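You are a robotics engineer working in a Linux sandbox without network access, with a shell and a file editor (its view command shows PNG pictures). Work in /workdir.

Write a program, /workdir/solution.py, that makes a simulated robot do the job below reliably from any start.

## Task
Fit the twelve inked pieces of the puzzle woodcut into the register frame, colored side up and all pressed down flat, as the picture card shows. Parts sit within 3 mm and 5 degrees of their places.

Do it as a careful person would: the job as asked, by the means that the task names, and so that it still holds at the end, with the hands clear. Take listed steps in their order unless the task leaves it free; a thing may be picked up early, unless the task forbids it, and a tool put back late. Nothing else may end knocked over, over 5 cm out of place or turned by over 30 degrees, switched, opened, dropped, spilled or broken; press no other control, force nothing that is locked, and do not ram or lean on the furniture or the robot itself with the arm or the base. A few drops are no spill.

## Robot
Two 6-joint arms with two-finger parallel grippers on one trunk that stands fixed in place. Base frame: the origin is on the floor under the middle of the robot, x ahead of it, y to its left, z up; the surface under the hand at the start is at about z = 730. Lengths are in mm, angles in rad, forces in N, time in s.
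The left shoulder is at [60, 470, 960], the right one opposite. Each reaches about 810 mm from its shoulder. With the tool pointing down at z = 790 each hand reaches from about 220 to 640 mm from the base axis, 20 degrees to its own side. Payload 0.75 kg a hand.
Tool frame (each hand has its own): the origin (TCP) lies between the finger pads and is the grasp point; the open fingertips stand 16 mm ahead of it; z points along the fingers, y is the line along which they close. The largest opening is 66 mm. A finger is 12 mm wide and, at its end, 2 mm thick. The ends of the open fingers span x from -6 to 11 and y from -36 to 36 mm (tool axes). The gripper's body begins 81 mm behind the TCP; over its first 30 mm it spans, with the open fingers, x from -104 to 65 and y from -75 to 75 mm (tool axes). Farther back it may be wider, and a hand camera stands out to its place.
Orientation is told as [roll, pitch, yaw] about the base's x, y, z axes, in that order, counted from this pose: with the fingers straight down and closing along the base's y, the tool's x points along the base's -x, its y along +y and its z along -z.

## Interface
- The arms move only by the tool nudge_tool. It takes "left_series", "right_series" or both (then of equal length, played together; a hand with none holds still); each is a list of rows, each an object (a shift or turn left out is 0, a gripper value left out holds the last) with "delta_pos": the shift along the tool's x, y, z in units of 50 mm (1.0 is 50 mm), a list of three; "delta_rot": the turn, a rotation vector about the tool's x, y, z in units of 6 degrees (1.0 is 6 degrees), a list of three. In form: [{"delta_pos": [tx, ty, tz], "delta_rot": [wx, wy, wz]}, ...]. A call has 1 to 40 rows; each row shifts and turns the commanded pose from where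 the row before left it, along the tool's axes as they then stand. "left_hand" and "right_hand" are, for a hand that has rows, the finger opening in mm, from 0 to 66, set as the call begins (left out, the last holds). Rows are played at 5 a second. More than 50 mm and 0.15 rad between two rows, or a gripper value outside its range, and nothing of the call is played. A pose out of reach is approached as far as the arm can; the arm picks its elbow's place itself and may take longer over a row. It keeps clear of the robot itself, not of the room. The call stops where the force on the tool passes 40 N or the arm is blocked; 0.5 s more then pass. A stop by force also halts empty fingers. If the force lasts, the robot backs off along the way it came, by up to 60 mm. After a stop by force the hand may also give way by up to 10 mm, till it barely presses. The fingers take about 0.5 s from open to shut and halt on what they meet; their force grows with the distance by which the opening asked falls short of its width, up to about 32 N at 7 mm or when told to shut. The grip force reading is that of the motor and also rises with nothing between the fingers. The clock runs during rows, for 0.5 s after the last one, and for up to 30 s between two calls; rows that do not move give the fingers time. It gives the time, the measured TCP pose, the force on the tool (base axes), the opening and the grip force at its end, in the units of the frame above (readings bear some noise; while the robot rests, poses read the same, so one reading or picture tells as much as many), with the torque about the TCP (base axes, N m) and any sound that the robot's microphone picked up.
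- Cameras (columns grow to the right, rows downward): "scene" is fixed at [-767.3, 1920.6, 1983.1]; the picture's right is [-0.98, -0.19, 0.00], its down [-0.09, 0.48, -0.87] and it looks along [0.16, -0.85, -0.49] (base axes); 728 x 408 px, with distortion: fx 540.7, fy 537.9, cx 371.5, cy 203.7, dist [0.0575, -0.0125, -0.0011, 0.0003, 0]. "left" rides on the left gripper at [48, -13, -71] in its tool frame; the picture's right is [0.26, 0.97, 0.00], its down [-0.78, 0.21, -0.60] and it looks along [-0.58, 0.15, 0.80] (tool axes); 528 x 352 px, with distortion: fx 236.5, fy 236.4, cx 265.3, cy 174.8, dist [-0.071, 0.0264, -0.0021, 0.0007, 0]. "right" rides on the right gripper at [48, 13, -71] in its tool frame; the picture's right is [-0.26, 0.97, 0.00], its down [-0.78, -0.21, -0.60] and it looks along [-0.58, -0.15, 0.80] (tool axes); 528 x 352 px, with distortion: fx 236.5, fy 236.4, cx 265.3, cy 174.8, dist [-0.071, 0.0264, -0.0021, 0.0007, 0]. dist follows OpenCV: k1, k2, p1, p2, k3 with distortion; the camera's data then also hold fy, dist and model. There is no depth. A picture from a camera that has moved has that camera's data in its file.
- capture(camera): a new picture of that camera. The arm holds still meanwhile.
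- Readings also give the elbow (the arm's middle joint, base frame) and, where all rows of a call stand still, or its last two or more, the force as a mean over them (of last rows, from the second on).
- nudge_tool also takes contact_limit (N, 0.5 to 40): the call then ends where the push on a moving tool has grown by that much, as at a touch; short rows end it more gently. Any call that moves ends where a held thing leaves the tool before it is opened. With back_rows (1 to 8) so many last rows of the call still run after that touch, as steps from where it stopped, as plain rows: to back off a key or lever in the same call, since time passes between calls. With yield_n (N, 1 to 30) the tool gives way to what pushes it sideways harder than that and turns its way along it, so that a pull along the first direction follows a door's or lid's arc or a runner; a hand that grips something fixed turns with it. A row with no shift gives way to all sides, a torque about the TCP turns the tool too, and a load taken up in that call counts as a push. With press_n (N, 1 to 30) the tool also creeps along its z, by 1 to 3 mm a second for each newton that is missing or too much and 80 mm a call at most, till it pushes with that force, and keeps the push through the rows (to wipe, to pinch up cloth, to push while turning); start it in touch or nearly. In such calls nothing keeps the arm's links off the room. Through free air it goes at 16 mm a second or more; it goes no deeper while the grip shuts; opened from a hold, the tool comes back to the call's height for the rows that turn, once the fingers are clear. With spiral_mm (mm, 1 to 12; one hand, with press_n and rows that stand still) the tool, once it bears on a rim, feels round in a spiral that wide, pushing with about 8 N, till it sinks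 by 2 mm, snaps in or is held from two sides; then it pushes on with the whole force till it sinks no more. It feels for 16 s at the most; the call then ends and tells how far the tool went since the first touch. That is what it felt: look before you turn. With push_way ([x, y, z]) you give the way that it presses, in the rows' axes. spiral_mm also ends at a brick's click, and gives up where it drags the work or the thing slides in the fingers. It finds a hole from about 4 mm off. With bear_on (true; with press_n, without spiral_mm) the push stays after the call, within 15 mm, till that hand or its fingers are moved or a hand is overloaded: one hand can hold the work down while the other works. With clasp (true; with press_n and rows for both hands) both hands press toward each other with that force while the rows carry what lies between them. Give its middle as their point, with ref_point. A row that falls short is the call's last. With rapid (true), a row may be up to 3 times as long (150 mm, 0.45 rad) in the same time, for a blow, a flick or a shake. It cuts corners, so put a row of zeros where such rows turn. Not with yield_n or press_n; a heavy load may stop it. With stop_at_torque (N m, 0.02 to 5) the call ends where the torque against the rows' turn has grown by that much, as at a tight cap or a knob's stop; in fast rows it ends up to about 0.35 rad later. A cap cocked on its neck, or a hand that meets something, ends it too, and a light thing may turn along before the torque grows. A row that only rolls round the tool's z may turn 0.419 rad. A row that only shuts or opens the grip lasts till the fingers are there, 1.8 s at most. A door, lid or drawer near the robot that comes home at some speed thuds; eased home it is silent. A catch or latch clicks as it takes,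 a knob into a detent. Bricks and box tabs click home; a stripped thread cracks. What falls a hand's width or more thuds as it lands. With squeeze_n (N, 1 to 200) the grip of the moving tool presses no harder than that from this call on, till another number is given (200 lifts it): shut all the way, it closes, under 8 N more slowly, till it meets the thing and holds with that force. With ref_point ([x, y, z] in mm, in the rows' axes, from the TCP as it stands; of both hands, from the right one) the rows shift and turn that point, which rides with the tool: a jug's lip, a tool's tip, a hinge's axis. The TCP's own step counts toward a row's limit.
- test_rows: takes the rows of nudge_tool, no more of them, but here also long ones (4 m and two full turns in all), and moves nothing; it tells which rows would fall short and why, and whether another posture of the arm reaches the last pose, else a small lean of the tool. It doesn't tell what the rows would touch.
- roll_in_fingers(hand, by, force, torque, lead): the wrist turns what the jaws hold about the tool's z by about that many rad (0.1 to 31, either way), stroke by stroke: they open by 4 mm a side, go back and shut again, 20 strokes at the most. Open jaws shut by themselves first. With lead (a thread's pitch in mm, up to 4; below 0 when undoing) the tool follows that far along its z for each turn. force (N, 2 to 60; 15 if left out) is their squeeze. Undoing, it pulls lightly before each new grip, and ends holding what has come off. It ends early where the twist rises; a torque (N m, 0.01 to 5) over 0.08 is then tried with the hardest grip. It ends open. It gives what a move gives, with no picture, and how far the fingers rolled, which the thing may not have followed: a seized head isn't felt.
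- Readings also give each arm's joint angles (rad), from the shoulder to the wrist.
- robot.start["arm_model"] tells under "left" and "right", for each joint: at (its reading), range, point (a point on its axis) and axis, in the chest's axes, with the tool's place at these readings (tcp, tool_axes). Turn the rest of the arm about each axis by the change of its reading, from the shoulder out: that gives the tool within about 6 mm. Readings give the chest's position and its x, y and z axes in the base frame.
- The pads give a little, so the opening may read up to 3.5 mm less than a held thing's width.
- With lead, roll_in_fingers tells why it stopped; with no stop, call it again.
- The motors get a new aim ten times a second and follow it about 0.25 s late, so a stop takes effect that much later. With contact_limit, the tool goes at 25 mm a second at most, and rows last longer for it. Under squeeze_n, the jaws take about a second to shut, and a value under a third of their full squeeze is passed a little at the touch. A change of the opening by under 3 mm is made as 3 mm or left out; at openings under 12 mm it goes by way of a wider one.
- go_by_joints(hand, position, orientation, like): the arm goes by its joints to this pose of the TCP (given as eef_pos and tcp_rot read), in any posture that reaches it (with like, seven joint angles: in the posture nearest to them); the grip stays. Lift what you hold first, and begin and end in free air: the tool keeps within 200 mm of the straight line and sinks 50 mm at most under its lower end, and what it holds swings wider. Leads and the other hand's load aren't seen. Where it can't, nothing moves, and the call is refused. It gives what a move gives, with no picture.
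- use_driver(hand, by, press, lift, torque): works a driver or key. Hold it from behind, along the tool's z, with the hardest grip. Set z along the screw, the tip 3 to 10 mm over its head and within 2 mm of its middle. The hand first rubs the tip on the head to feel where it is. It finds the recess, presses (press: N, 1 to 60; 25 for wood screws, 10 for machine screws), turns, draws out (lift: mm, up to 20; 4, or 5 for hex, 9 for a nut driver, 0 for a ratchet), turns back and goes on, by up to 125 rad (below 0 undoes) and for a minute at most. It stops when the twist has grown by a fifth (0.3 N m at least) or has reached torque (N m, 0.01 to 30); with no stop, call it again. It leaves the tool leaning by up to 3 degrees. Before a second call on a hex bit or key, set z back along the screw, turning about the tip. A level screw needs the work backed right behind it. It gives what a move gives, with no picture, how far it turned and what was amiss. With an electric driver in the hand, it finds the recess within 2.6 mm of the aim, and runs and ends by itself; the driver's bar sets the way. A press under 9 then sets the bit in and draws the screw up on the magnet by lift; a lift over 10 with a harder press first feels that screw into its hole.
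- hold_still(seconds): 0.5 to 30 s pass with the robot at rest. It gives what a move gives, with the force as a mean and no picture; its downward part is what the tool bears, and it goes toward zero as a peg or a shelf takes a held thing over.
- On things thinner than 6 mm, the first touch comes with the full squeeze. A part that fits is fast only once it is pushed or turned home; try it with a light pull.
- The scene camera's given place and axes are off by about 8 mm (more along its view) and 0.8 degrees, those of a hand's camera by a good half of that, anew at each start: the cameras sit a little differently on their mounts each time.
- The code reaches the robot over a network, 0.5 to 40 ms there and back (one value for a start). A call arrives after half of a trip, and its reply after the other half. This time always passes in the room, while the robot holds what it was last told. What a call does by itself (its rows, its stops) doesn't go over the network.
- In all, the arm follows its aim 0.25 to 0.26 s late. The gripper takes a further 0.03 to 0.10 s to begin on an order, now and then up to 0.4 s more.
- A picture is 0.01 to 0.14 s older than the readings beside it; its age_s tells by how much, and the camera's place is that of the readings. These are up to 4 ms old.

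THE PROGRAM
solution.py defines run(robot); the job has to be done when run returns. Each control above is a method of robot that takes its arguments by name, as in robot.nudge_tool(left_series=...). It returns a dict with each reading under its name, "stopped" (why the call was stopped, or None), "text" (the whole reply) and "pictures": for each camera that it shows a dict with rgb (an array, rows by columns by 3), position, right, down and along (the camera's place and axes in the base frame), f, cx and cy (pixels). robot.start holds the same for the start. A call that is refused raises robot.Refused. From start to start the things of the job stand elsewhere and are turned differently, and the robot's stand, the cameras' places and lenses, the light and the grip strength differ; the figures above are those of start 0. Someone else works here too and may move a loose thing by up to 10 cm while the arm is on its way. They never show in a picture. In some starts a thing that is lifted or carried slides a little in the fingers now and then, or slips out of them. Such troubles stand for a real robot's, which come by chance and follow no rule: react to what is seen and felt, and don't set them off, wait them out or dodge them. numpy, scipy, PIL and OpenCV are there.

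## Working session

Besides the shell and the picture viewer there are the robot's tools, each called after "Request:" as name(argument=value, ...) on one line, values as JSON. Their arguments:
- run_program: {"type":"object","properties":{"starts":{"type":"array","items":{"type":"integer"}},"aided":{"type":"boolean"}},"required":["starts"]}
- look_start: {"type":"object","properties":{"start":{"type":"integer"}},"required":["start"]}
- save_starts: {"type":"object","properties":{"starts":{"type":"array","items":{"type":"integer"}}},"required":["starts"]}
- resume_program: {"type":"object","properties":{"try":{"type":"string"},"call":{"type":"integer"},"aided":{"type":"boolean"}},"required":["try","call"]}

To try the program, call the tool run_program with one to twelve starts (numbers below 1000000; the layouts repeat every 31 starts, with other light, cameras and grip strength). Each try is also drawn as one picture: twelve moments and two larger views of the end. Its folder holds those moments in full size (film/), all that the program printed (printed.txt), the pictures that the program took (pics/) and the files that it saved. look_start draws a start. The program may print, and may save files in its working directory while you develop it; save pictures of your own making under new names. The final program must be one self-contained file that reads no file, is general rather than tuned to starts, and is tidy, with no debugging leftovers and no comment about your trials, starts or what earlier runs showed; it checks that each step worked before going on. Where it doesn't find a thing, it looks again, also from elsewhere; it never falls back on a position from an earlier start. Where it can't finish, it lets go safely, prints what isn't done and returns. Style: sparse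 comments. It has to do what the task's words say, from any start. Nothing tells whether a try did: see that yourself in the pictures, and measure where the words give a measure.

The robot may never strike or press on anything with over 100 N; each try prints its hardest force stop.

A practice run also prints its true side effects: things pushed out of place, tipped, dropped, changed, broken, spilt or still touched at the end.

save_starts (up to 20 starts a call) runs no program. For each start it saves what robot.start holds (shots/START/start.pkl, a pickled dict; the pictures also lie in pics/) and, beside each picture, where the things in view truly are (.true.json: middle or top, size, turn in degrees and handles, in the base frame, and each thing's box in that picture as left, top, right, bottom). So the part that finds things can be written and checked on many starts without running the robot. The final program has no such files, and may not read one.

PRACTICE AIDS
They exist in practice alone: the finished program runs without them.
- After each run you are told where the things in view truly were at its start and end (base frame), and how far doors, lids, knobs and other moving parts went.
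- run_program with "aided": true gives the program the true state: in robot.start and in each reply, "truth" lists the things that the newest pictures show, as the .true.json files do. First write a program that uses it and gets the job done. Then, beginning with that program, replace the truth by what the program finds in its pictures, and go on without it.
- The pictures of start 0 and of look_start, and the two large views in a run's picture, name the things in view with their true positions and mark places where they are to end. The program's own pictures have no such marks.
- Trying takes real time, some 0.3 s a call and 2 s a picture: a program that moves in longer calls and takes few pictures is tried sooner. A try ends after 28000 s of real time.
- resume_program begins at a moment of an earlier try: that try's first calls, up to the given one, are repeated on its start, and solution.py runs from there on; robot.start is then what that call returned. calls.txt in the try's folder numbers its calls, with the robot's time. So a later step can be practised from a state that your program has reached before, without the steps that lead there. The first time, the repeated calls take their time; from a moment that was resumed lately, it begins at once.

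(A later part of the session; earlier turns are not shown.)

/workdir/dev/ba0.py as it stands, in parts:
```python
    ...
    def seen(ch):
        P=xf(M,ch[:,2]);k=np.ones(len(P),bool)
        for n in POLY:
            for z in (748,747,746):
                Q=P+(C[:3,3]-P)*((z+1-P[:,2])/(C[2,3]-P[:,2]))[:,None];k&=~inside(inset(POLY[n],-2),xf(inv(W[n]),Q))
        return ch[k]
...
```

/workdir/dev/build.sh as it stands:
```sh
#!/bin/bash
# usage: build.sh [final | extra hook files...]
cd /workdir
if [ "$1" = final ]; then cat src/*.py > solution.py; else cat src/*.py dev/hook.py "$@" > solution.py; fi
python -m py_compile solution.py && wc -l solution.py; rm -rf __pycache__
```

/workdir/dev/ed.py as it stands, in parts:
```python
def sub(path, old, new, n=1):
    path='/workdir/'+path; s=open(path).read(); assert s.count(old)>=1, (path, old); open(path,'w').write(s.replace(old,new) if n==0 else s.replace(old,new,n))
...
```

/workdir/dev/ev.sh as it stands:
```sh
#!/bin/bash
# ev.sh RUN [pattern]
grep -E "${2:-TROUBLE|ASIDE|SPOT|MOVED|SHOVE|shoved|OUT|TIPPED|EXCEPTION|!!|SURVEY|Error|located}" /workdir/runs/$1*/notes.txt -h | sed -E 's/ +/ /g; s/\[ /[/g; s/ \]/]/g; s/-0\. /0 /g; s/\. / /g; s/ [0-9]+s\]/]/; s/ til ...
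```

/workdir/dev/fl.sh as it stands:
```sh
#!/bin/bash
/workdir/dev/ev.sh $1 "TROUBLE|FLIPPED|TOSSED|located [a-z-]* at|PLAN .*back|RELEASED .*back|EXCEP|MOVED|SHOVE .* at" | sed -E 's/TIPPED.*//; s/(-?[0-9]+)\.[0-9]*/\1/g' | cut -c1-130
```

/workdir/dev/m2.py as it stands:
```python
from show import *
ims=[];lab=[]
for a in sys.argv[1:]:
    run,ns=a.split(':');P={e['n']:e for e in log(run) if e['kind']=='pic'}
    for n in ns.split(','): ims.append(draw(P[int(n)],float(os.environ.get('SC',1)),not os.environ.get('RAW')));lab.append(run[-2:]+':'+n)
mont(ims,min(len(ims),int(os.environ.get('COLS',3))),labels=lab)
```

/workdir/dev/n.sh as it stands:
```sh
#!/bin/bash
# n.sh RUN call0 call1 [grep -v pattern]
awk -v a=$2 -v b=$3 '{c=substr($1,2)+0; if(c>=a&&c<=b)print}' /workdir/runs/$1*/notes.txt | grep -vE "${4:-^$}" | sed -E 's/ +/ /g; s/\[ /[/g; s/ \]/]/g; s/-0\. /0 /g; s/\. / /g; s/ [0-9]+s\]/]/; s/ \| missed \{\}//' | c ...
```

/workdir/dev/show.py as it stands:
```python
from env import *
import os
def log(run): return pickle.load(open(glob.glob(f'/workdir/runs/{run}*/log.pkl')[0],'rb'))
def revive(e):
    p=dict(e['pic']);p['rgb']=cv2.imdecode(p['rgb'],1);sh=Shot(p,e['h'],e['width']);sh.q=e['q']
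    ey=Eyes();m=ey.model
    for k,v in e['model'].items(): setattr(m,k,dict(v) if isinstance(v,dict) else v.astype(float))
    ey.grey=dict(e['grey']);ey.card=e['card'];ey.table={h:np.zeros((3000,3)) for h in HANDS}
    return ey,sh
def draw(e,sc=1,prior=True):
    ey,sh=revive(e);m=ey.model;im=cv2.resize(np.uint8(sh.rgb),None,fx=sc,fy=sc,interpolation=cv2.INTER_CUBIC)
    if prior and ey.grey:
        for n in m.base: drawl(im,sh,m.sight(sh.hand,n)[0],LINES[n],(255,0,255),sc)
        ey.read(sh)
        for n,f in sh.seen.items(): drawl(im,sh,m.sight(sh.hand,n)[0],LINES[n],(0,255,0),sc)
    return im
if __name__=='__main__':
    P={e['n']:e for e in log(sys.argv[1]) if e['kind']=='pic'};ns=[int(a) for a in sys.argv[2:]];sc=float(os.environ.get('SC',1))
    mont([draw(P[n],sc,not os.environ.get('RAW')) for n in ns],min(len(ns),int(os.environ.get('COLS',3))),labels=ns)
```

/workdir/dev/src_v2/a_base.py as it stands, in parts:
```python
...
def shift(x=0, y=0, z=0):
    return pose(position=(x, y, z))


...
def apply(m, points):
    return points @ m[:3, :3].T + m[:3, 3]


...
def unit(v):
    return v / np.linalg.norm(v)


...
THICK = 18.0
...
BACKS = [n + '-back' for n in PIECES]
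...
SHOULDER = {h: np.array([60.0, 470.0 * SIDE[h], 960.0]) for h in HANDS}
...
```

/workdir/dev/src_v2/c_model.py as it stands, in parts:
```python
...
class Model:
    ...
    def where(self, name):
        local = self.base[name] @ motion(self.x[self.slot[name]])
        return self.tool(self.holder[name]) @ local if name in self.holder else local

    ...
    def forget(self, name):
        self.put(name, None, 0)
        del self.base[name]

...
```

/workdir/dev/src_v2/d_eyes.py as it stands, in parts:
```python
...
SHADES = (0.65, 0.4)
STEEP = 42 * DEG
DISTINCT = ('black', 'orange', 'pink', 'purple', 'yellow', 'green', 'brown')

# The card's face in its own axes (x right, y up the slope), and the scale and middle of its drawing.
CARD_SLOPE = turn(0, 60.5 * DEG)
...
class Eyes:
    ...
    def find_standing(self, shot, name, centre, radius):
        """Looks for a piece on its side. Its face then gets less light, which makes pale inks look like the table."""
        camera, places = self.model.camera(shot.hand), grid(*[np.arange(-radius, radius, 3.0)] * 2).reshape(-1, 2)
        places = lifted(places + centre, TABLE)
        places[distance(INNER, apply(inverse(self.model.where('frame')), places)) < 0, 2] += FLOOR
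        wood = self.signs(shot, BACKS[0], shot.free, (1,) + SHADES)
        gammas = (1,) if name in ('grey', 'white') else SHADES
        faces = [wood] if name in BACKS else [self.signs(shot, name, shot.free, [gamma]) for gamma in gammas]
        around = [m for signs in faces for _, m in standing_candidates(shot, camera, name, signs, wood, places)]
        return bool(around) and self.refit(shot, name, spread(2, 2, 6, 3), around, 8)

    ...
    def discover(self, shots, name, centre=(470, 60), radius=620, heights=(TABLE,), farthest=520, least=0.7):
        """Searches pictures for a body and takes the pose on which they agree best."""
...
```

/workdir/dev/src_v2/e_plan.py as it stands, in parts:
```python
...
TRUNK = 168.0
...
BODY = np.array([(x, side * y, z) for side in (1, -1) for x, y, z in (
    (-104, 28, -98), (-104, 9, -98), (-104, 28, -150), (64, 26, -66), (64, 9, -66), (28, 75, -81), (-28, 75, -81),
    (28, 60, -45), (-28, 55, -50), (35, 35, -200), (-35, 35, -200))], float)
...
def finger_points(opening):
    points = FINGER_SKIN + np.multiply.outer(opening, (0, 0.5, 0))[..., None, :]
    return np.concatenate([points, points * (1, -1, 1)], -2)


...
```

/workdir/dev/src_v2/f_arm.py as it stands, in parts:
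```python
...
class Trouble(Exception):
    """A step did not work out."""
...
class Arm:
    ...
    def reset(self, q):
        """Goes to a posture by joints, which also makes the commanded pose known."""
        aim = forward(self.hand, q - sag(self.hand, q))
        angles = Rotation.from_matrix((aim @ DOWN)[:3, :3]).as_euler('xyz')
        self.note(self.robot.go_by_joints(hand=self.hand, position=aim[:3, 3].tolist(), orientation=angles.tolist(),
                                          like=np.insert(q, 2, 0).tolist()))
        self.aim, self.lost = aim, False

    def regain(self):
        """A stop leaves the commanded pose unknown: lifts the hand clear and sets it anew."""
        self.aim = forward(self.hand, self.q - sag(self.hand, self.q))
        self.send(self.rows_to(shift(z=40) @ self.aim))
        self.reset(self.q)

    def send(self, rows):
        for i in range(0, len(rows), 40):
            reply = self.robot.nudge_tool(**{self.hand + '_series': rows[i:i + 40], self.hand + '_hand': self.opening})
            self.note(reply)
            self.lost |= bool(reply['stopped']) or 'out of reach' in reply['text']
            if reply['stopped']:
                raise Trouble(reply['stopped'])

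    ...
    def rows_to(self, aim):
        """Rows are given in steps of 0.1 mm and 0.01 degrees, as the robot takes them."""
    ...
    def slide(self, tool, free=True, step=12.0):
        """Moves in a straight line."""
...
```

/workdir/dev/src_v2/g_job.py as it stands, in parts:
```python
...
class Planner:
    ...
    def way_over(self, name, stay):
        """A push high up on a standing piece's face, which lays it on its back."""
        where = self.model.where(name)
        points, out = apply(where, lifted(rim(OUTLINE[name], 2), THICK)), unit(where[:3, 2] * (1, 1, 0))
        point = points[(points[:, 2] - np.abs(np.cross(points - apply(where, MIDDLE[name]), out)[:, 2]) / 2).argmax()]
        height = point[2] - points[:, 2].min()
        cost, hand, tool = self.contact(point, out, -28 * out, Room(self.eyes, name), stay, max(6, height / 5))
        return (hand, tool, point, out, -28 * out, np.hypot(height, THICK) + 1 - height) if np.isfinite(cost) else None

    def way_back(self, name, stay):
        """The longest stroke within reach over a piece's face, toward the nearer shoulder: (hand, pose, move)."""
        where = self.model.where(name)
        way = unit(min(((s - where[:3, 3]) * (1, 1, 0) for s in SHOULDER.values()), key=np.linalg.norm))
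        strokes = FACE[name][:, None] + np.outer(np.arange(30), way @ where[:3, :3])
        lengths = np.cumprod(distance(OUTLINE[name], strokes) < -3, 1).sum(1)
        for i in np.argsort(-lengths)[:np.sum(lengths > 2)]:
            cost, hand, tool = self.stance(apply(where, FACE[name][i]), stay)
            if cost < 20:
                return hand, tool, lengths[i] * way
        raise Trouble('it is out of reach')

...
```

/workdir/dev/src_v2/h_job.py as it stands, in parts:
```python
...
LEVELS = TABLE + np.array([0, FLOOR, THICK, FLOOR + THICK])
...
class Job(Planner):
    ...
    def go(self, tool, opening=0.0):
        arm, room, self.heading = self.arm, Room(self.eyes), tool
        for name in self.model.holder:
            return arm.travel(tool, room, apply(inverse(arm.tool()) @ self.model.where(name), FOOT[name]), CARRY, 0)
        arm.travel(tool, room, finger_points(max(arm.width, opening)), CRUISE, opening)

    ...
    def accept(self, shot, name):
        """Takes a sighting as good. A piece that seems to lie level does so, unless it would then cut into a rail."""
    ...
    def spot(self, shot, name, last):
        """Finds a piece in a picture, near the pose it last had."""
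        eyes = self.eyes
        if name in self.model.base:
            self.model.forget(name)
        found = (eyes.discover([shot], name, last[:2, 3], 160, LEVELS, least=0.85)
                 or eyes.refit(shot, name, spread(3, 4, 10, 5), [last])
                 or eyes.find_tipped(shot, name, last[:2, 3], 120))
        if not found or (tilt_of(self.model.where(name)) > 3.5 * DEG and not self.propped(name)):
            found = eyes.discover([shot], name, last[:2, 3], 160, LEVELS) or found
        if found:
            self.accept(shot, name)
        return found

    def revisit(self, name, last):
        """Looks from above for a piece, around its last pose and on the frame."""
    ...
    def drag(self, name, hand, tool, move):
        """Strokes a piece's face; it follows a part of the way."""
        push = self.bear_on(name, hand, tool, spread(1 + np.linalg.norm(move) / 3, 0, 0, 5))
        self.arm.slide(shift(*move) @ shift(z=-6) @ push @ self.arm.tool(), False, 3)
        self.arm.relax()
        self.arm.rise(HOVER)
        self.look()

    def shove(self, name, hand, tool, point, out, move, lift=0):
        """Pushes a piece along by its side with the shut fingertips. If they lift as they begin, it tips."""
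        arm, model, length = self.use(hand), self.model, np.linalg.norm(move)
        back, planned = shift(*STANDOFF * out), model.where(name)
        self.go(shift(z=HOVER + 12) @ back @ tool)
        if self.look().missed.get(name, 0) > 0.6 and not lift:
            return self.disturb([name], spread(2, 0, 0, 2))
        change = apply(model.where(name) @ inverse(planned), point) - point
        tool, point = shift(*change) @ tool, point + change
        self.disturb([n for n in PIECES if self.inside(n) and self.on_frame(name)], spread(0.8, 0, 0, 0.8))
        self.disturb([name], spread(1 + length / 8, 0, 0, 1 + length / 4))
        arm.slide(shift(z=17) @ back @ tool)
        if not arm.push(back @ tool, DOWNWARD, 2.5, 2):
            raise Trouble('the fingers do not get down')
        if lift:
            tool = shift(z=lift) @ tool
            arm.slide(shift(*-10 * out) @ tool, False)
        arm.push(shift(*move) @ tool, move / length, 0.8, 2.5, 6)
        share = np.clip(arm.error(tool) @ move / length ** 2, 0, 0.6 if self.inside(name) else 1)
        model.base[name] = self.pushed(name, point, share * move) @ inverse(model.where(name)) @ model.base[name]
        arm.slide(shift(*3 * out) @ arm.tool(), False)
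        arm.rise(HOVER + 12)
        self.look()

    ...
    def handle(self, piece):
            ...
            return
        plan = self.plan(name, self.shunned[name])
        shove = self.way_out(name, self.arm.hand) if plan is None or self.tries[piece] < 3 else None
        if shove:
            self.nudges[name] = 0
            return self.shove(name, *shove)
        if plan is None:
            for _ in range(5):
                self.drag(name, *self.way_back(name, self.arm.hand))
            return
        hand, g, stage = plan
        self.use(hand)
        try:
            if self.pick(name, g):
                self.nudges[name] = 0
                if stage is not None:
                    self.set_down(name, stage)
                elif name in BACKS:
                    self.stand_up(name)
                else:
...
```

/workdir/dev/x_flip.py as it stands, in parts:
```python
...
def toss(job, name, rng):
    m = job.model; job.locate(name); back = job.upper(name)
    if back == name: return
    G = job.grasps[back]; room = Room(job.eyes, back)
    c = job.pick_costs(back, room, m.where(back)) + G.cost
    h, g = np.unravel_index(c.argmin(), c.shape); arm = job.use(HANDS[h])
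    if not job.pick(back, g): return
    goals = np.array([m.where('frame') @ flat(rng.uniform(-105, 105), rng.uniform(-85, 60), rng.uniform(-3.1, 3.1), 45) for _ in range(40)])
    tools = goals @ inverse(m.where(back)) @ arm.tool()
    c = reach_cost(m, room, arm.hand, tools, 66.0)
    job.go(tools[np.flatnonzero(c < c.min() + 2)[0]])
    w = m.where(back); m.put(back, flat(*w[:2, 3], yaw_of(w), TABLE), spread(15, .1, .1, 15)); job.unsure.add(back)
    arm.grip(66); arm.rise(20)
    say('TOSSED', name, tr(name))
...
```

View /workdir/runs/050_start672/film.png

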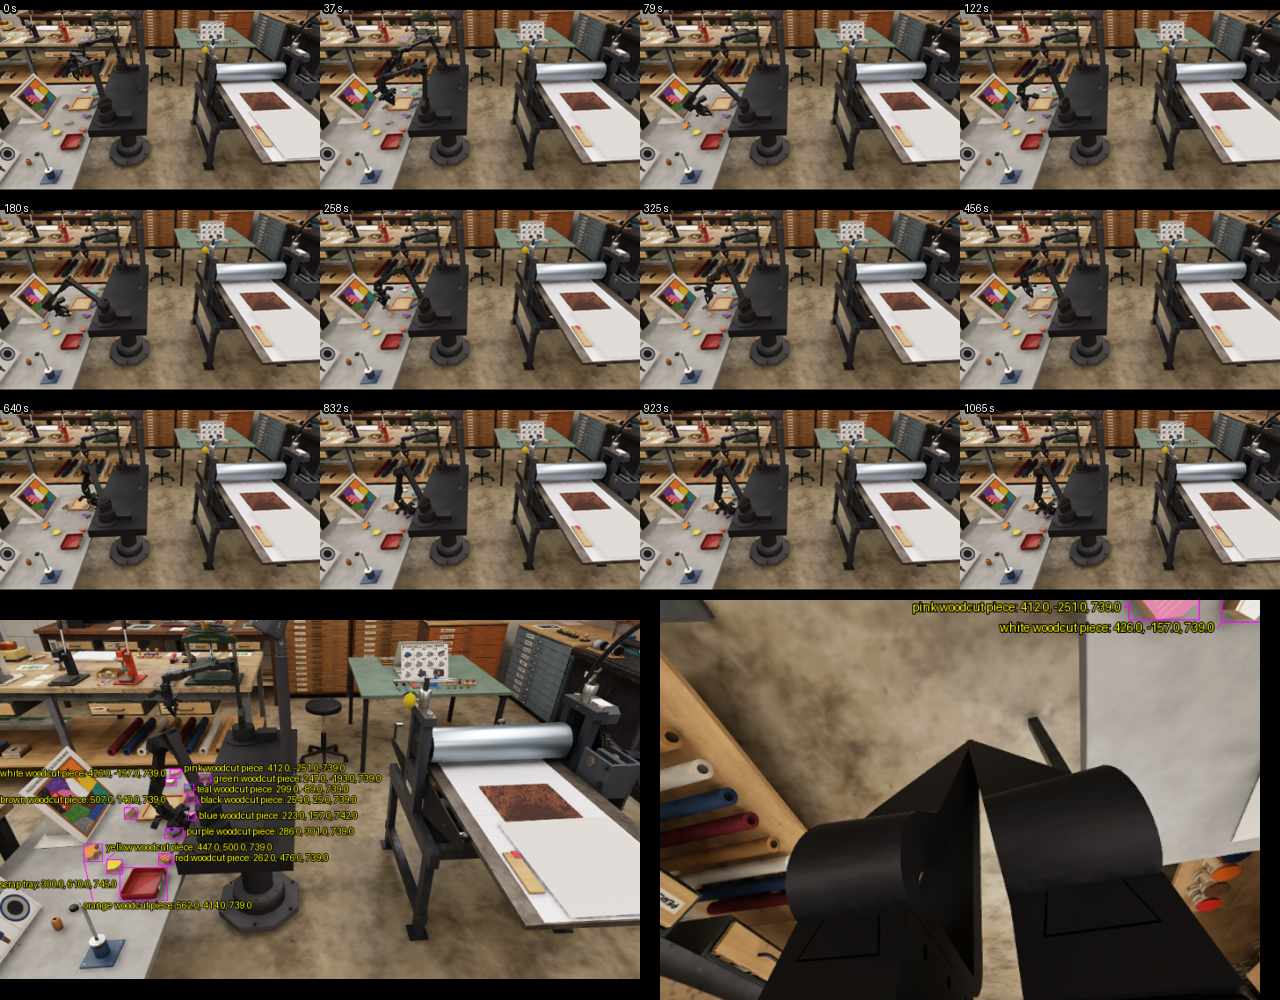

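```bash
cd /workdir; dev/n.sh 050_start672 400 441 | cut -c1-210
```

```text
[400 p147] travel left err [-1.8 0 -0.3] q [0.95, 0.37, 1.95, 0.22, 0.96, 0.88]
[401 p148] look left seen frame black blue-back
[401 p148] located blue-back at [219.3 166.4 731.9 6.5 36.6 -116.] true [223 157 742.] yaw -123.0 tilt 90
[401 p148] PLAN blue-back left g 23 cost 6.5 w 23.2 lean -40 at [219.3 166.4 731.9 6.5 36.6 -116.] stage None
[402 p148] travel left err [-0.1 0.1 -0.2] q [0.83, 0.48, 1.95, 0.54, 1.02, 1.74]
[403 p149] look left seen purple | missed {'blue-back': 0.73}
[403 p149] refit blue-back False
[403 p149] refit blue-back True
[403 p149] find_tipped blue-back True
[403 p149] SPOT blue-back True at [182.7 312.1 743.4 -4.5 15.8 95.5] true [223 157 742.] yaw -123.0 tilt 90
[403 p149] MOVED blue-back at [182.7 312.1 743.4 -4.5 15.8 95.5] true [223 157 742.] yaw -123.0 tilt 90
[403 p149] PLAN blue-back None
[403 p149] DRAG blue-back left [-16.6 21.3 0.] at [182.7 312.1 743.4 -4.5 15.8 95.5] tip [187.4 308 765.] z [-5.9 0 -8.1]
[404 p149] slide by [0 0 10.5] err [0 0.6 -0.] F [0.7, -0.3, -3.8]
[405 p149] travel left err [0.1 0.4 0.3] q [0.56, 0.32, 2.28, 0.36, 1.12, 0.37]
[406 p150] look left seen | missed {'blue-back': 0.43}
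[407 p150] slide by [-0.1 -0.4 -24.3] err [-1 0.5 0.3] F [-2.6, 1.7, 2.5]
[408 p150] slide C by [0.5 0 -10.8] err [0 -0.1 0.8] F [-0.8, -0.5, 2.3]
[409 p150] slide C by [-17.1 21.9 -8.5] err [5 -5.8 2.5] F [2.5, -2.5, -3.6]
[411 p150] slide by [0 0 32.] err [1.2 -3.2 1.8] F [0.6, 0.1, -4.3]
[412 p151] look left seen
[412 p151] dragged at [182.7 312.1 743.4 -4.5 15.8 95.5] true [223 157 742.] yaw -123.0 tilt 90
[412 p151] DRAG blue-back left [-16.6 21.3 0.] at [182.7 312.1 743.4 -4.5 15.8 95.5] tip [187.4 308 765.] z [-5.9 0 -8.1]
[413 p151] travel left err [4.8 -5.5 2.3] q [0.57, 0.33, 2.25, 0.36, 1.13, 0.38]
[414 p152] look left seen | missed {'blue-back': 0.49}
[415 p152] slide by [-4.8 5.5 -26.3] err [4.3 -4.4 2.4] F [0.9, -0.5, 2.3]
[416 p152] slide C by [-4.8 5 -12.9] err [4.1 -4.1 2.1] F [1.7, -0.6, 2.4]
[417 p152] slide C by [-17.1 21.9 -8.5] err [3.9 -3.6 2.] F [3.1, -2.3, -3.2]
[419 p152] slide by [0 0 32.] err [0.9 -2 1.3] F [1.3, -0.1, -4.0]
[420 p153] look left seen
[420 p153] dragged at [182.7 312.1 743.4 -4.5 15.8 95.5] true [223 157 742.] yaw -123.0 tilt 90
[420 p153] DRAG blue-back left [-16.6 21.3 0.] at [182.7 312.1 743.4 -4.5 15.8 95.5] tip [187.4 308 765.] z [-5.9 0 -8.1]
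[421 p153] travel left err [4.2 -4 1.8] q [0.57, 0.32, 2.26, 0.36, 1.13, 0.38]
[422 p154] look left seen | missed {'blue-back': 0.49}
[423 p154] slide by [-4.2 4 -25.8] err [3.9 -3.5 2.2] F [1.2, -0.4, 1.9]
[424 p154] slide C by [-4.4 4.1 -12.7] err [3.5 -3 2.1] F [1.6, -0.7, 1.8]
[425 p154] slide C by [-17.1 21.9 -8.5] err [3.6 -3.2 1.9] F [2.9, -2.5, -4.0]
[427 p154] slide by [0 0 32.] err [-0.2 -0.4 1.] F [0.2, 0.2, -3.7]
[428 p155] look left seen
[428 p155] dragged at [182.7 312.1 743.4 -4.5 15.8 95.5] true [223 157 742.] yaw -123.0 tilt 90
[428 p155] DRAG blue-back left [-16.6 21.3 0.] at [182.7 312.1 743.4 -4.5 15.8 95.5] tip [187.4 308 765.] z [-5.9 0 -8.1]
[429 p155] travel left err [4 -3.1 0.9] q [0.56, 0.32, 2.27, 0.36, 1.12, 0.38]
[430 p156] look left seen | missed {'blue-back': 0.49}
[431 p156] slide by [-4 3.1 -24.9] err [2.5 -3.1 1.] F [0.8, -0.5, 1.2]
[432 p156] slide C by [-3 3.6 -11.5] err [2.9 -2 1.5] F [1.2, -0.3, 1.5]
[433 p156] slide C by [-17.1 21.9 -8.5] err [2.8 -2.7 2.3] F [3.5, -1.6, -2.4]
[435 p156] !! None ["left hand out of reach, approached as far as the arm can: row 2 (row 2: the arm would meet the robot's body; short by 9.0 mm and 0.0 rad)"]
[435 p156] TROUBLE out of reach
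[436 p156] !! None ["left hand out of reach, approached as far as the arm can: row 1 (row 1: the arm would meet the robot's body; short by 40.0 mm and 0.0 rad)"]
[438 p156] !! None ["left hand out of reach, approached as far as the arm can: row 1 (row 1: the arm would meet the robot's body; short by 4.0 mm and 0.0 rad)"]
[438 p156] TROUBLE out of reach
[439 p156] !! None ["left hand out of reach, approached as far as the arm can: row 1 (row 1: the arm would meet the robot's body; short by 40.0 mm and 0.0 rad)"]
[441 p156] !! None ["left hand out of reach, approached as far as the arm can: row 1 (row 1: the arm would meet the robot's body; short by 4.0 mm and 0.0 rad)"]
[441 p156] TROUBLE out of reach
```

```bash
cd /workdir; ls runs/050_start671/film | tail -4; dev/fl.sh 050_start671 | grep -B2 -A2 -E "TROUBLE|TOSSED"; grep "end yellow" runs/050_start671/notes.txt; grep "RELEASED yellow" runs/050_start671/notes.txt
```

```text
08_1252s.png
09_1625s.png
10_1999s.png
11_2342s.png
[418 p137] FLIPPED brown true [527 411 739] yaw -114 tilt 180
[434 p145] located brown-back at [532 405 730 0 0 65] true [527 411 739] yaw -114 tilt 180
[444 p147] TOSSED brown true [378 212 752] yaw -137 tilt 159
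[448 p149] located brown-back at [384 208 743 -8 -20 40] true [378 212 752] yaw -137 tilt 159
[448 p149] PLAN brown-back left g 88 cost 11 w 32 lean -44 at [384 208 743 -8 -20 40] stage None
[454 p150] TROUBLE stopped in row 4 (left hand): the held thing left the tool; the commanded pose is now the measured one
[458 p151] located brown-back at [363 169 730 0 0 31] true [359 172 739] yaw -148 tilt 180
[458 p151] PLAN brown-back left g 198 cost 12 w 30 lean -44 at [363 169 730 0 0 31] stage None
--
[501 p168] SHOVE brown left [-0 28 0] at [536 384 753 79 -50 51]
[512 p171] located brown at [534 405 730 0 0 64] true [527 412 739] yaw 64 tilt 0
[543 p179] TROUBLE the fingers do not get down
[546 p180] located orange at [640 530 730 0 0 71] true [633 538 739] yaw 72 tilt 0
[658 p218] located purple at [478 385 743 -56 -108 -123] true [477 398 743] yaw 158 tilt 90
--
[966 p311] FLIPPED red true [432 371 739] yaw 151 tilt 180
[982 p319] located red-back at [438 366 730 0 0 -29] true [432 371 739] yaw 151 tilt 180
[992 p321] TOSSED red true [417 107 766] yaw -11 tilt 180
[996 p323] PLAN red-back right g 0 cost 6 w 28 lean -44 off [88 -89 20 -1 1 -101] stage None
[1002 p324] TROUBLE the grip is wrong
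[1008 p326] PLAN red-back right g 132 cost 8 w 26 lean -44 off [53 -83 18 0 0 -100] stage None
[1017 p328] TROUBLE stopped in row 23 (right hand): the held thing left the tool; the commanded pose is now the measured one
[1038 p336] located red at [462 -73 730 0 0 -66] true [463 -70 739] yaw -66 tilt 0
[1134 p367] located pink at [474 -120 745 -37 -86 -45] true [469 -110 746] yaw -142 tilt 90
[1316 p425 2342s] end yellow off [ 1.3  0.2  0.2  0.   0.   0.4]
[611 p199 1054s]   RELEASED yellow off [ 0.5  0.4  0.1  0.   0.  -0.1]  true [ 488.   77.  748.] yaw -90.0 tilt 0
```

View /workdir/runs/050_start671/film.png

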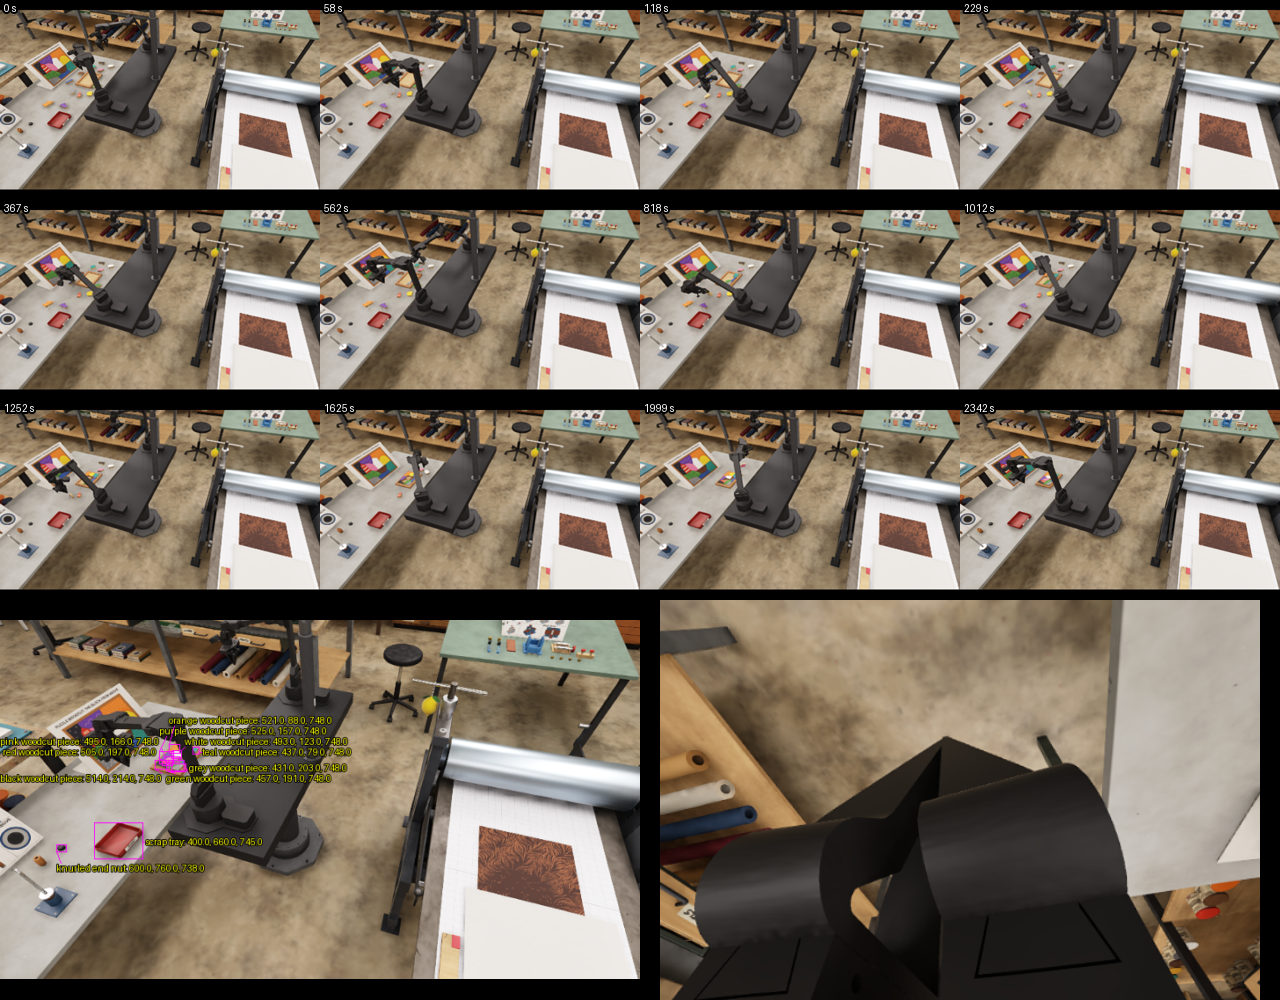

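```bash
cd /workdir/dev; python - <<'E'
from ed import *
sub(F,'''        self.send(self.rows_to(shift(z=40) @ self.aim))
        self.reset(self.q)''','''        away = shift(max(0, TRUNK + 20 - apply(self.aim, np.r_[BODY, finger_points(self.width)])[:, 0].min()))
        self.send(self.rows_to(away @ self.aim) + self.rows_to(shift(z=40) @ self.aim))
        self.reset(self.q)''')
sub(F,'lifts the hand clear and sets it anew."""','lifts the hand, clear of the trunk, and sets it anew."""')
sub(G,'''        """The longest stroke within reach over a piece's face, toward the nearer shoulder: (hand, pose, move)."""''',
'''        """The longest stroke within reach over a piece's face, toward where it is easy to take: (hand, pose, move)."""''')
sub(G,"        way = unit(min(((s - where[:3, 3]) * (1, 1, 0) for s in SHOULDER.values()), key=np.linalg.norm))",
"        way = unit(np.array([400, np.copysign(270, where[1, 3]), where[2, 3]]) - where[:3, 3])")
sub(H,'''                self.drag(name, *self.way_back(name, self.arm.hand))
            return''','''                self.drag(name, *self.way_back(name, self.arm.hand))
                if name in self.unsure and not self.revisit(name, model.where(name)):
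                    break
            return''')
sub(H,'''            found = eyes.discover([shot], name, last[:2, 3], 160, LEVELS) or found
        if found:
            self.accept(shot, name)
        return found''','''            if found and name in DULL:
                self.model.forget(name)
                del shot.seen[name]
            eyes.discover([shot], name, last[:2, 3], 160, LEVELS)
        if name in self.model.base:
            self.accept(shot, name)
        return name in self.model.base''')
sub(H,'''        """Finds a piece in a picture, near the pose it last had."""''','''        """Finds a piece in a picture, near the pose it last had. A tilt that nothing explains is distrusted."""''')
sub(D,"DISTINCT = ('black', 'orange', 'pink', 'purple', 'yellow', 'green', 'brown')\n","DISTINCT = ('black', 'orange', 'pink', 'purple', 'yellow', 'green', 'brown')\nDULL = ['grey', 'white'] + BACKS\n")
sub(D,"        gammas = (1,) if name in ('grey', 'white') else SHADES\n","        gammas = (1,) if name in DULL else SHADES\n")
sub(H,'''            tool = shift(z=lift) @ tool
            arm.slide(shift(*-10 * out) @ tool, False)''','''            arm.slide(shift(*-1.5 * out) @ tool, False)
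            tool = shift(z=lift) @ tool
            arm.slide(shift(*-12 * out) @ tool, False)''')
sub(G,"max(6, height / 5))","max(8, height / 5))")
sub(G,"np.hypot(height, THICK) + 1 - height)","np.hypot(height, THICK) - height)")
sub('dev/x_flip.py',"    job.go(tools[np.flatnonzero(c < c.min() + 2)[0]])","    if not np.isfinite(c.min()): raise Trouble('harness')\n    job.go(tools[np.flatnonzero(c < c.min() + 2)[0]])")
E
cd /workdir; awk 'length>120{print FILENAME": "FNR}' src/*.py; grep -n "def spot" -A20 src/h_job.py; echo "PFLIP, PTOSS = 0.75, 1" > /tmp/res.py; dev/build.sh /tmp/res.py dev/x_flip.py
```

```text
109:    def spot(self, shot, name, last):
110-        """Finds a piece in a picture, near the pose it last had. A tilt that nothing explains is distrusted."""
111-        eyes = self.eyes
112-        if name in self.model.base:
113-            self.model.forget(name)
114-        found = (eyes.discover([shot], name, last[:2, 3], 160, LEVELS, least=0.85)
115-                 or eyes.refit(shot, name, spread(3, 4, 10, 5), [last])
116-                 or eyes.find_tipped(shot, name, last[:2, 3], 120))
117-        if not found or (tilt_of(self.model.where(name)) > 3.5 * DEG and not self.propped(name)):
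118-            if found and name in DULL:
119-                self.model.forget(name)
120-                del shot.seen[name]
121-            eyes.discover([shot], name, last[:2, 3], 160, LEVELS)
122-        if name in self.model.base:
123-            self.accept(shot, name)
124-        return name in self.model.base
125-
126-    def revisit(self, name, last):
127-        """Looks from above for a piece, around its last pose and on the frame."""
128-        model, frame = self.model, self.model.where('frame')
129-        views = [(last, 90, 0), (last, 190, 0), (last, 130, 70), (last, 130, -70), (frame, 150, 40), (frame, 150, -40)]
2447 solution.py
```

Request:
run_program(starts=[672,673], aided=true)

```text
start 672: the program ran to its end; ended at 3216 s after 1794 calls; force stops 0; side effects: none; picture: runs/051_start672/film.png
truly, at the start (base frame, mm): grey woodcut piece middle [398.0, 381.0, 739.0], turned 49.0 degrees; blue woodcut piece middle [257.0, 136.0, 739.0], turned 50.0 degrees; teal woodcut piece middle [299.0, -89.0, 739.0], turned 9.0 degrees; green woodcut piece middle [247.0, -193.0, 739.0], turned -139.0 degrees; brown woodcut piece middle [507.0, 140.0, 739.0], turned -105.0 degrees; yellow woodcut piece middle [447.0, 500.0, 739.0], turned 104.0 degrees; white woodcut piece middle [426.0, -157.0, 739.0], turned -102.0 degrees; pink woodcut piece middle [412.0, -251.0, 739.0], turned 124.0 degrees; red woodcut piece middle [262.0, 476.0, 739.0], turned 42.0 degrees; black woodcut piece middle [254.0, 25.0, 739.0], turned 120.0 degrees; purple woodcut piece middle [286.0, 301.0, 739.0], turned 173.0 degrees; orange woodcut piece middle [562.0, 414.0, 739.0], turned -58.0 degrees
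truly, at the end (base frame, mm): grey woodcut piece middle [331.0, 153.0, 748.0], turned -90.0 degrees; blue woodcut piece middle [324.0, 90.0, 748.0], turned -90.0 degrees; teal woodcut piece middle [337.0, 27.0, 748.0], turned -90.0 degrees; green woodcut piece middle [357.0, 141.0, 748.0], turned -90.0 degrees; brown woodcut piece middle [347.0, 78.0, 748.0], turned -90.0 degrees; yellow woodcut piece middle [387.0, 26.0, 748.0], turned -90.0 degrees; white woodcut piece middle [394.0, 73.0, 748.0], turned -90.0 degrees; pink woodcut piece middle [392.0, 116.0, 748.0], turned -87.0 degrees; red woodcut piece middle [405.0, 148.0, 748.0], turned -89.0 degrees; black woodcut piece middle [414.0, 164.0, 748.0], turned -90.0 degrees; purple woodcut piece middle [425.0, 110.0, 748.0], turned -90.0 degrees; orange woodcut piece middle [421.0, 38.0, 748.0], turned -90.0 degrees; scrap tray middle [300.0, 610.0, 745.0], turned -90.0 degrees; knurled end nut middle [500.0, 710.0, 738.0], turned -90.0 degrees; roller handle middle [510.0, 790.0, 752.0], turned -90.0 degrees
{'grey': 3, 'blue': 6, 'teal': 3, 'green': 4, 'brown': 10, 'orange': 3, 'yellow': 3, 'purple': 1, 'black': 1, 'white': 2, 'red': 3, 'pink': 3}
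All twelve pieces lie in their places, pressed flat.
{'SURVEY:': 1, 'PLAN': 45, 'RELEASED': 38, 'SHOVE': 27, 'FLIPPED': 11, 'SPOT': 250, 'TOSSED': 11, 'ROUND': 11, 'IN': 12, 'DRAG': 5, 'TROUBLE': 5, 'ASIDE': 1} inside 12
clock 3216.3 calls 1794 pics 608 cpu 433

start 673: the program ran to its end; ended at 2426 s after 1340 calls; force stops 0; side effects: none; picture: runs/051_start673/film.png
truly, at the start (base frame, mm): grey woodcut piece middle [395.0, 222.0, 739.0], turned 89.0 degrees; blue woodcut piece middle [446.0, 135.0, 739.0], turned 67.0 degrees; teal woodcut piece middle [591.0, -264.0, 739.0], turned 69.0 degrees; green woodcut piece middle [498.0, -313.0, 739.0], turned -80.0 degrees; brown woodcut piece middle [430.0, -226.0, 739.0], turned -90.0 degrees; yellow woodcut piece middle [292.0, 43.0, 739.0], turned -117.0 degrees; white woodcut piece middle [293.0, -182.0, 739.0], turned -116.0 degrees; pink woodcut piece middle [427.0, -447.0, 739.0], turned -149.0 degrees; red woodcut piece middle [284.0, 127.0, 739.0], turned -89.0 degrees; black woodcut piece middle [605.0, -65.0, 739.0], turned -10.0 degrees; purple woodcut piece middle [326.0, 262.0, 739.0], turned -78.0 degrees; orange woodcut piece middle [571.0, 331.0, 739.0], turned 93.0 degrees
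truly, at the end (base frame, mm): grey woodcut piece middle [381.0, 3.0, 748.0], turned -90.0 degrees; blue woodcut piece middle [374.0, -61.0, 748.0], turned -90.0 degrees; teal woodcut piece middle [387.0, -122.0, 748.0], turned -90.0 degrees; green woodcut piece middle [407.0, -9.0, 748.0], turned -90.0 degrees; yellow woodcut piece middle [436.0, -123.0, 748.0], turned -90.0 degrees; white woodcut piece middle [444.0, -76.0, 748.0], turned -90.0 degrees; pink woodcut piece middle [441.0, -35.0, 748.0], turned -91.0 degrees; red woodcut piece middle [455.0, -3.0, 748.0], turned -90.0 degrees; black woodcut piece middle [464.0, 14.0, 748.0], turned -90.0 degrees; purple woodcut piece middle [475.0, -42.0, 748.0], turned -90.0 degrees; orange woodcut piece middle [470.0, -112.0, 748.0], turned -90.0 degrees; scrap tray middle [350.0, 460.0, 745.0], turned -90.0 degrees; knurled end nut middle [550.0, 560.0, 738.0], turned -90.0 degrees; roller handle middle [560.0, 640.0, 752.0], turned -90.0 degrees; roller spindle middle [380.0, 750.0, 846.0], turned -90.0 degrees
{'grey': 1, 'blue': 3, 'teal': 3, 'green': 1, 'brown': 15, 'orange': 3, 'yellow': 3, 'purple': 1, 'black': 3, 'white': 1, 'red': 3, 'pink': 1}
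Not in place: brown. Last trouble: it is not to be seen
{'SURVEY:': 1, 'PLAN': 25, 'TROUBLE': 4, 'IN': 11, 'RELEASED': 24, 'SHOVE': 16, 'FLIPPED': 7, 'SPOT': 161, 'TOSSED': 7, 'ROUND': 7} inside 11
clock 2425.8 calls 1340 pics 484 cpu 391
```

```bash
cd /workdir; dev/fl.sh 051_start672 | grep -E "brown|TROUBLE|blue"; echo; dev/fl.sh 051_start673 | grep -E "brown|TROUBLE"
```

```text
[210 p76] SHOVE blue-back left [-24 -13 0] at [422 298 766 -14 91 32]
[220 p78] FLIPPED blue true [400 282 739] yaw -132 tilt 180
[236 p86] located blue-back at [397 280 730 0 0 48] true [400 282 739] yaw -132 tilt 180
[246 p88] TOSSED blue true [206 147 739] yaw -86 tilt 180
[250 p90] located blue-back at [203 146 730 0 0 94] true [206 147 739] yaw -86 tilt 180
[250 p90] PLAN blue-back None
[250 p90] SHOVE blue-back left [40 10 0] at [203 146 730 0 0 94]
[261 p93] located blue-back at [243 153 730 0 0 102] true [245 154 739] yaw -78 tilt 180
[261 p93] PLAN blue-back left g 244 cost 12 w 19 lean -36 at [243 153 730 0 0 102] stage None
[261 p93] SHOVE blue-back left [16 6 0] at [243 153 730 0 0 102]
[271 p95] PLAN blue-back left g 27 cost 5 w 23 lean -24 at [258 157 730 0 0 106] stage [387 268]
[286 p99] RELEASED blue-back at [386 269 730 0 0 60] true [389 271 739] yaw -119 tilt 180 
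[286 p99] PLAN blue-back left g 1 cost 6 w 23 lean -40 at [386 269 730 0 0 60] stage None
[303 p103] RELEASED blue-back at [371 287 764 -120 14 -119] true [382 289 765] yaw 90 tilt 90 
[330 p116] located blue at [389 287 763 -120 -15 119] true [382 289 765] yaw 90 tilt 90
[330 p116] SHOVE blue left [28 0 0] at [389 287 763 -120 -15 119]
[342 p119] located blue at [419 288 730 0 0 166] true [422 290 739] yaw 167 tilt 0
[755 p260] located brown at [458 249 744 43 113 120] true [465 259 745] yaw 153 tilt 90
[755 p260] SHOVE brown-back left [12 24 0] at [466 265 744 91 -10 -32]
[765 p262] FLIPPED brown true [474 276 739] yaw 143 tilt 180
[781 p270] located brown-back at [471 274 730 0 0 -37] true [474 276 739] yaw 143 tilt 180
[791 p272] TOSSED brown true [274 142 751] yaw -169 tilt 160
[795 p274] located brown-back at [274 139 746 -5 -20 9] true [274 142 751] yaw -169 tilt 160
[795 p274] PLAN brown-back left g 88 cost 11 w 32 lean -44 at [274 139 746 -5 -20 9] stage None
[800 p275] TROUBLE the grip is wrong
[805 p277] located brown-back at [255 137 730 0 0 16] true [257 139 739] yaw -164 tilt 180
[805 p277] PLAN brown-back left g 10 cost 3 w 31 lean -4 at [255 137 730 0 0 16] stage [387 269]
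[820 p281] RELEASED brown-back at [387 269 730 0 0 29] true [389 271 739] yaw -150 tilt 180 
[820 p281] PLAN brown-back left g 221 cost 12 w 29 lean -40 at [387 269 730 0 0 29] stage None
[825 p282] TROUBLE the grip is wrong
[830 p284] located brown-back at [422 272 730 0 0 34] true [424 273 739] yaw -146 tilt 180
[830 p284] PLAN brown-back left g 44 cost 11 w 31 lean -44 at [422 272 730 0 0 34] stage None
[835 p285] TROUBLE the grip is wrong
[840 p287] located brown-back at [469 281 730 0 0 38] true [472 283 739] yaw -142 tilt 180
[840 p287] PLAN brown-back left g 266 cost 13 w 30 lean -36 at [469 281 730 0 0 38] stage None
[847 p289] TROUBLE there is no room to turn it over
[854 p290] RELEASED brown-back at [467 288 730 0 0 29] true [469 290 739] yaw -150 tilt 180 
[854 p290] PLAN brown-back left g 222 cost 12 w 29 lean -36 at [467 288 730 0 0 29] stage None
[859 p291] TROUBLE the grip is wrong
[864 p293] located brown-back at [550 305 730 0 0 50] true [553 307 739] yaw -130 tilt 180
[864 p293] PLAN brown-back left g 376 cost 15 w 28 lean -36 at [550 305 730 0 0 50] stage None
[880 p297] RELEASED brown-back at [434 281 754 -28 92 65] true [441 291 755] yaw -30 tilt 90 
[907 p310] located brown at [443 297 753 61 -67 27] true [441 291 755] yaw -30 tilt 90
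[907 p310] SHOVE brown left [13 24 0] at [443 297 753 61 -67 27]
[1758 p598] SHOVE brown left [12 25 0] at [454 323 759 65 -63 27]
[1772 p601] located brown at [456 320 730 0 0 32] true [458 322 739] yaw 32 tilt 0

[56 p21] TROUBLE the fingers do not get down
[376 p123] SHOVE brown-back right [0 -28 -0] at [414 -252 754 -55 86 87]
[386 p125] FLIPPED brown true [408 -282 739] yaw -77 tilt 180
[402 p133] located brown-back at [397 -287 730 0 0 102] true [408 -282 739] yaw -77 tilt 180
[412 p135] TOSSED brown true [290 24 764] yaw 81 tilt 90
[521 p188] TROUBLE it is not to be seen
[619 p236] TROUBLE it is not to be seen
[713 p282] TROUBLE it is not to be seen
```

```bash
cd /workdir; dev/n.sh 051_start673 408 456 "travel|slide|refit|find_tipped" | cut -c1-150 | tail -42; cd dev; RAW=1 python m2.py 051_start673:136,137,148,149,150,151,152,153
```

```text
[418 p138] look right seen yellow green frame grey red blue teal
[418 p138] SPOT brown-back False unknown true [290 24 764.] yaw 81.0 tilt 90
[420 p139] look right seen frame grey white red blue teal | missed {'yellow': 1.0}
[420 p139] SPOT brown-back True at [292.2 26.2 734.6 35.7 -10.8 -112.1] true [290 24 764.] yaw 81.0 tilt 90
[422 p140] look right seen yellow frame white red blue teal | missed {'brown-back': 1.0}
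[424 p141] look right seen purple yellow green frame grey red teal
[424 p141] SPOT brown-back False unknown true [290 24 764.] yaw 81.0 tilt 90
[426 p142] look right seen green frame grey red blue teal | missed {'yellow': 0.66}
[426 p142] SPOT brown-back False unknown true [290 24 764.] yaw 81.0 tilt 90
[428 p143] look right seen yellow green frame grey red blue teal
[428 p143] SPOT brown False unknown true [290 24 764.] yaw 81.0 tilt 90
[430 p144] look right seen purple yellow green frame grey white red blue teal
[430 p144] SPOT brown False unknown true [290 24 764.] yaw 81.0 tilt 90
[432 p145] look right seen yellow green frame grey red blue teal
[432 p145] SPOT brown False unknown true [290 24 764.] yaw 81.0 tilt 90
[434 p146] look right seen frame grey white red blue teal | missed {'yellow': 1.0}
[434 p146] SPOT brown False unknown true [290 24 764.] yaw 81.0 tilt 90
[436 p147] look right seen purple yellow green frame grey red teal
[436 p147] SPOT brown False unknown true [290 24 764.] yaw 81.0 tilt 90
[438 p148] look right seen yellow green frame grey red blue teal
[438 p148] SPOT brown False unknown true [290 24 764.] yaw 81.0 tilt 90
[441 p149] look right seen green frame grey white blue teal
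[441 p149] find_standing brown False
[441 p149] find_standing brown-back False
[443 p150] look right seen green black frame grey red blue teal | missed {'purple': 0.39, 'yellow': 1.0}
[443 p150] find_standing brown False
[443 p150] find_standing brown-back False
[445 p151] look right seen green frame grey blue | missed {'yellow': 0.62}
[445 p151] find_standing brown False
[445 p151] find_standing brown-back False
[447 p152] look right seen purple yellow green frame grey white blue | missed {'red': 0.53}
[447 p152] find_standing brown False
[447 p152] find_standing brown-back False
[450 p153] look left seen green frame grey blue teal | missed {'yellow': 0.6}
[450 p153] find_standing brown False
[450 p153] find_standing brown-back False
[452 p154] look left seen green black frame grey blue teal | missed {'white': 1.0}
[452 p154] find_standing brown False
[452 p154] find_standing brown-back False
[452 p154] ROUND False brown unknown true [290 24 764.] yaw 81.0 tilt 90
[454 p155] look left seen
[456 p156] look left seen orange
```

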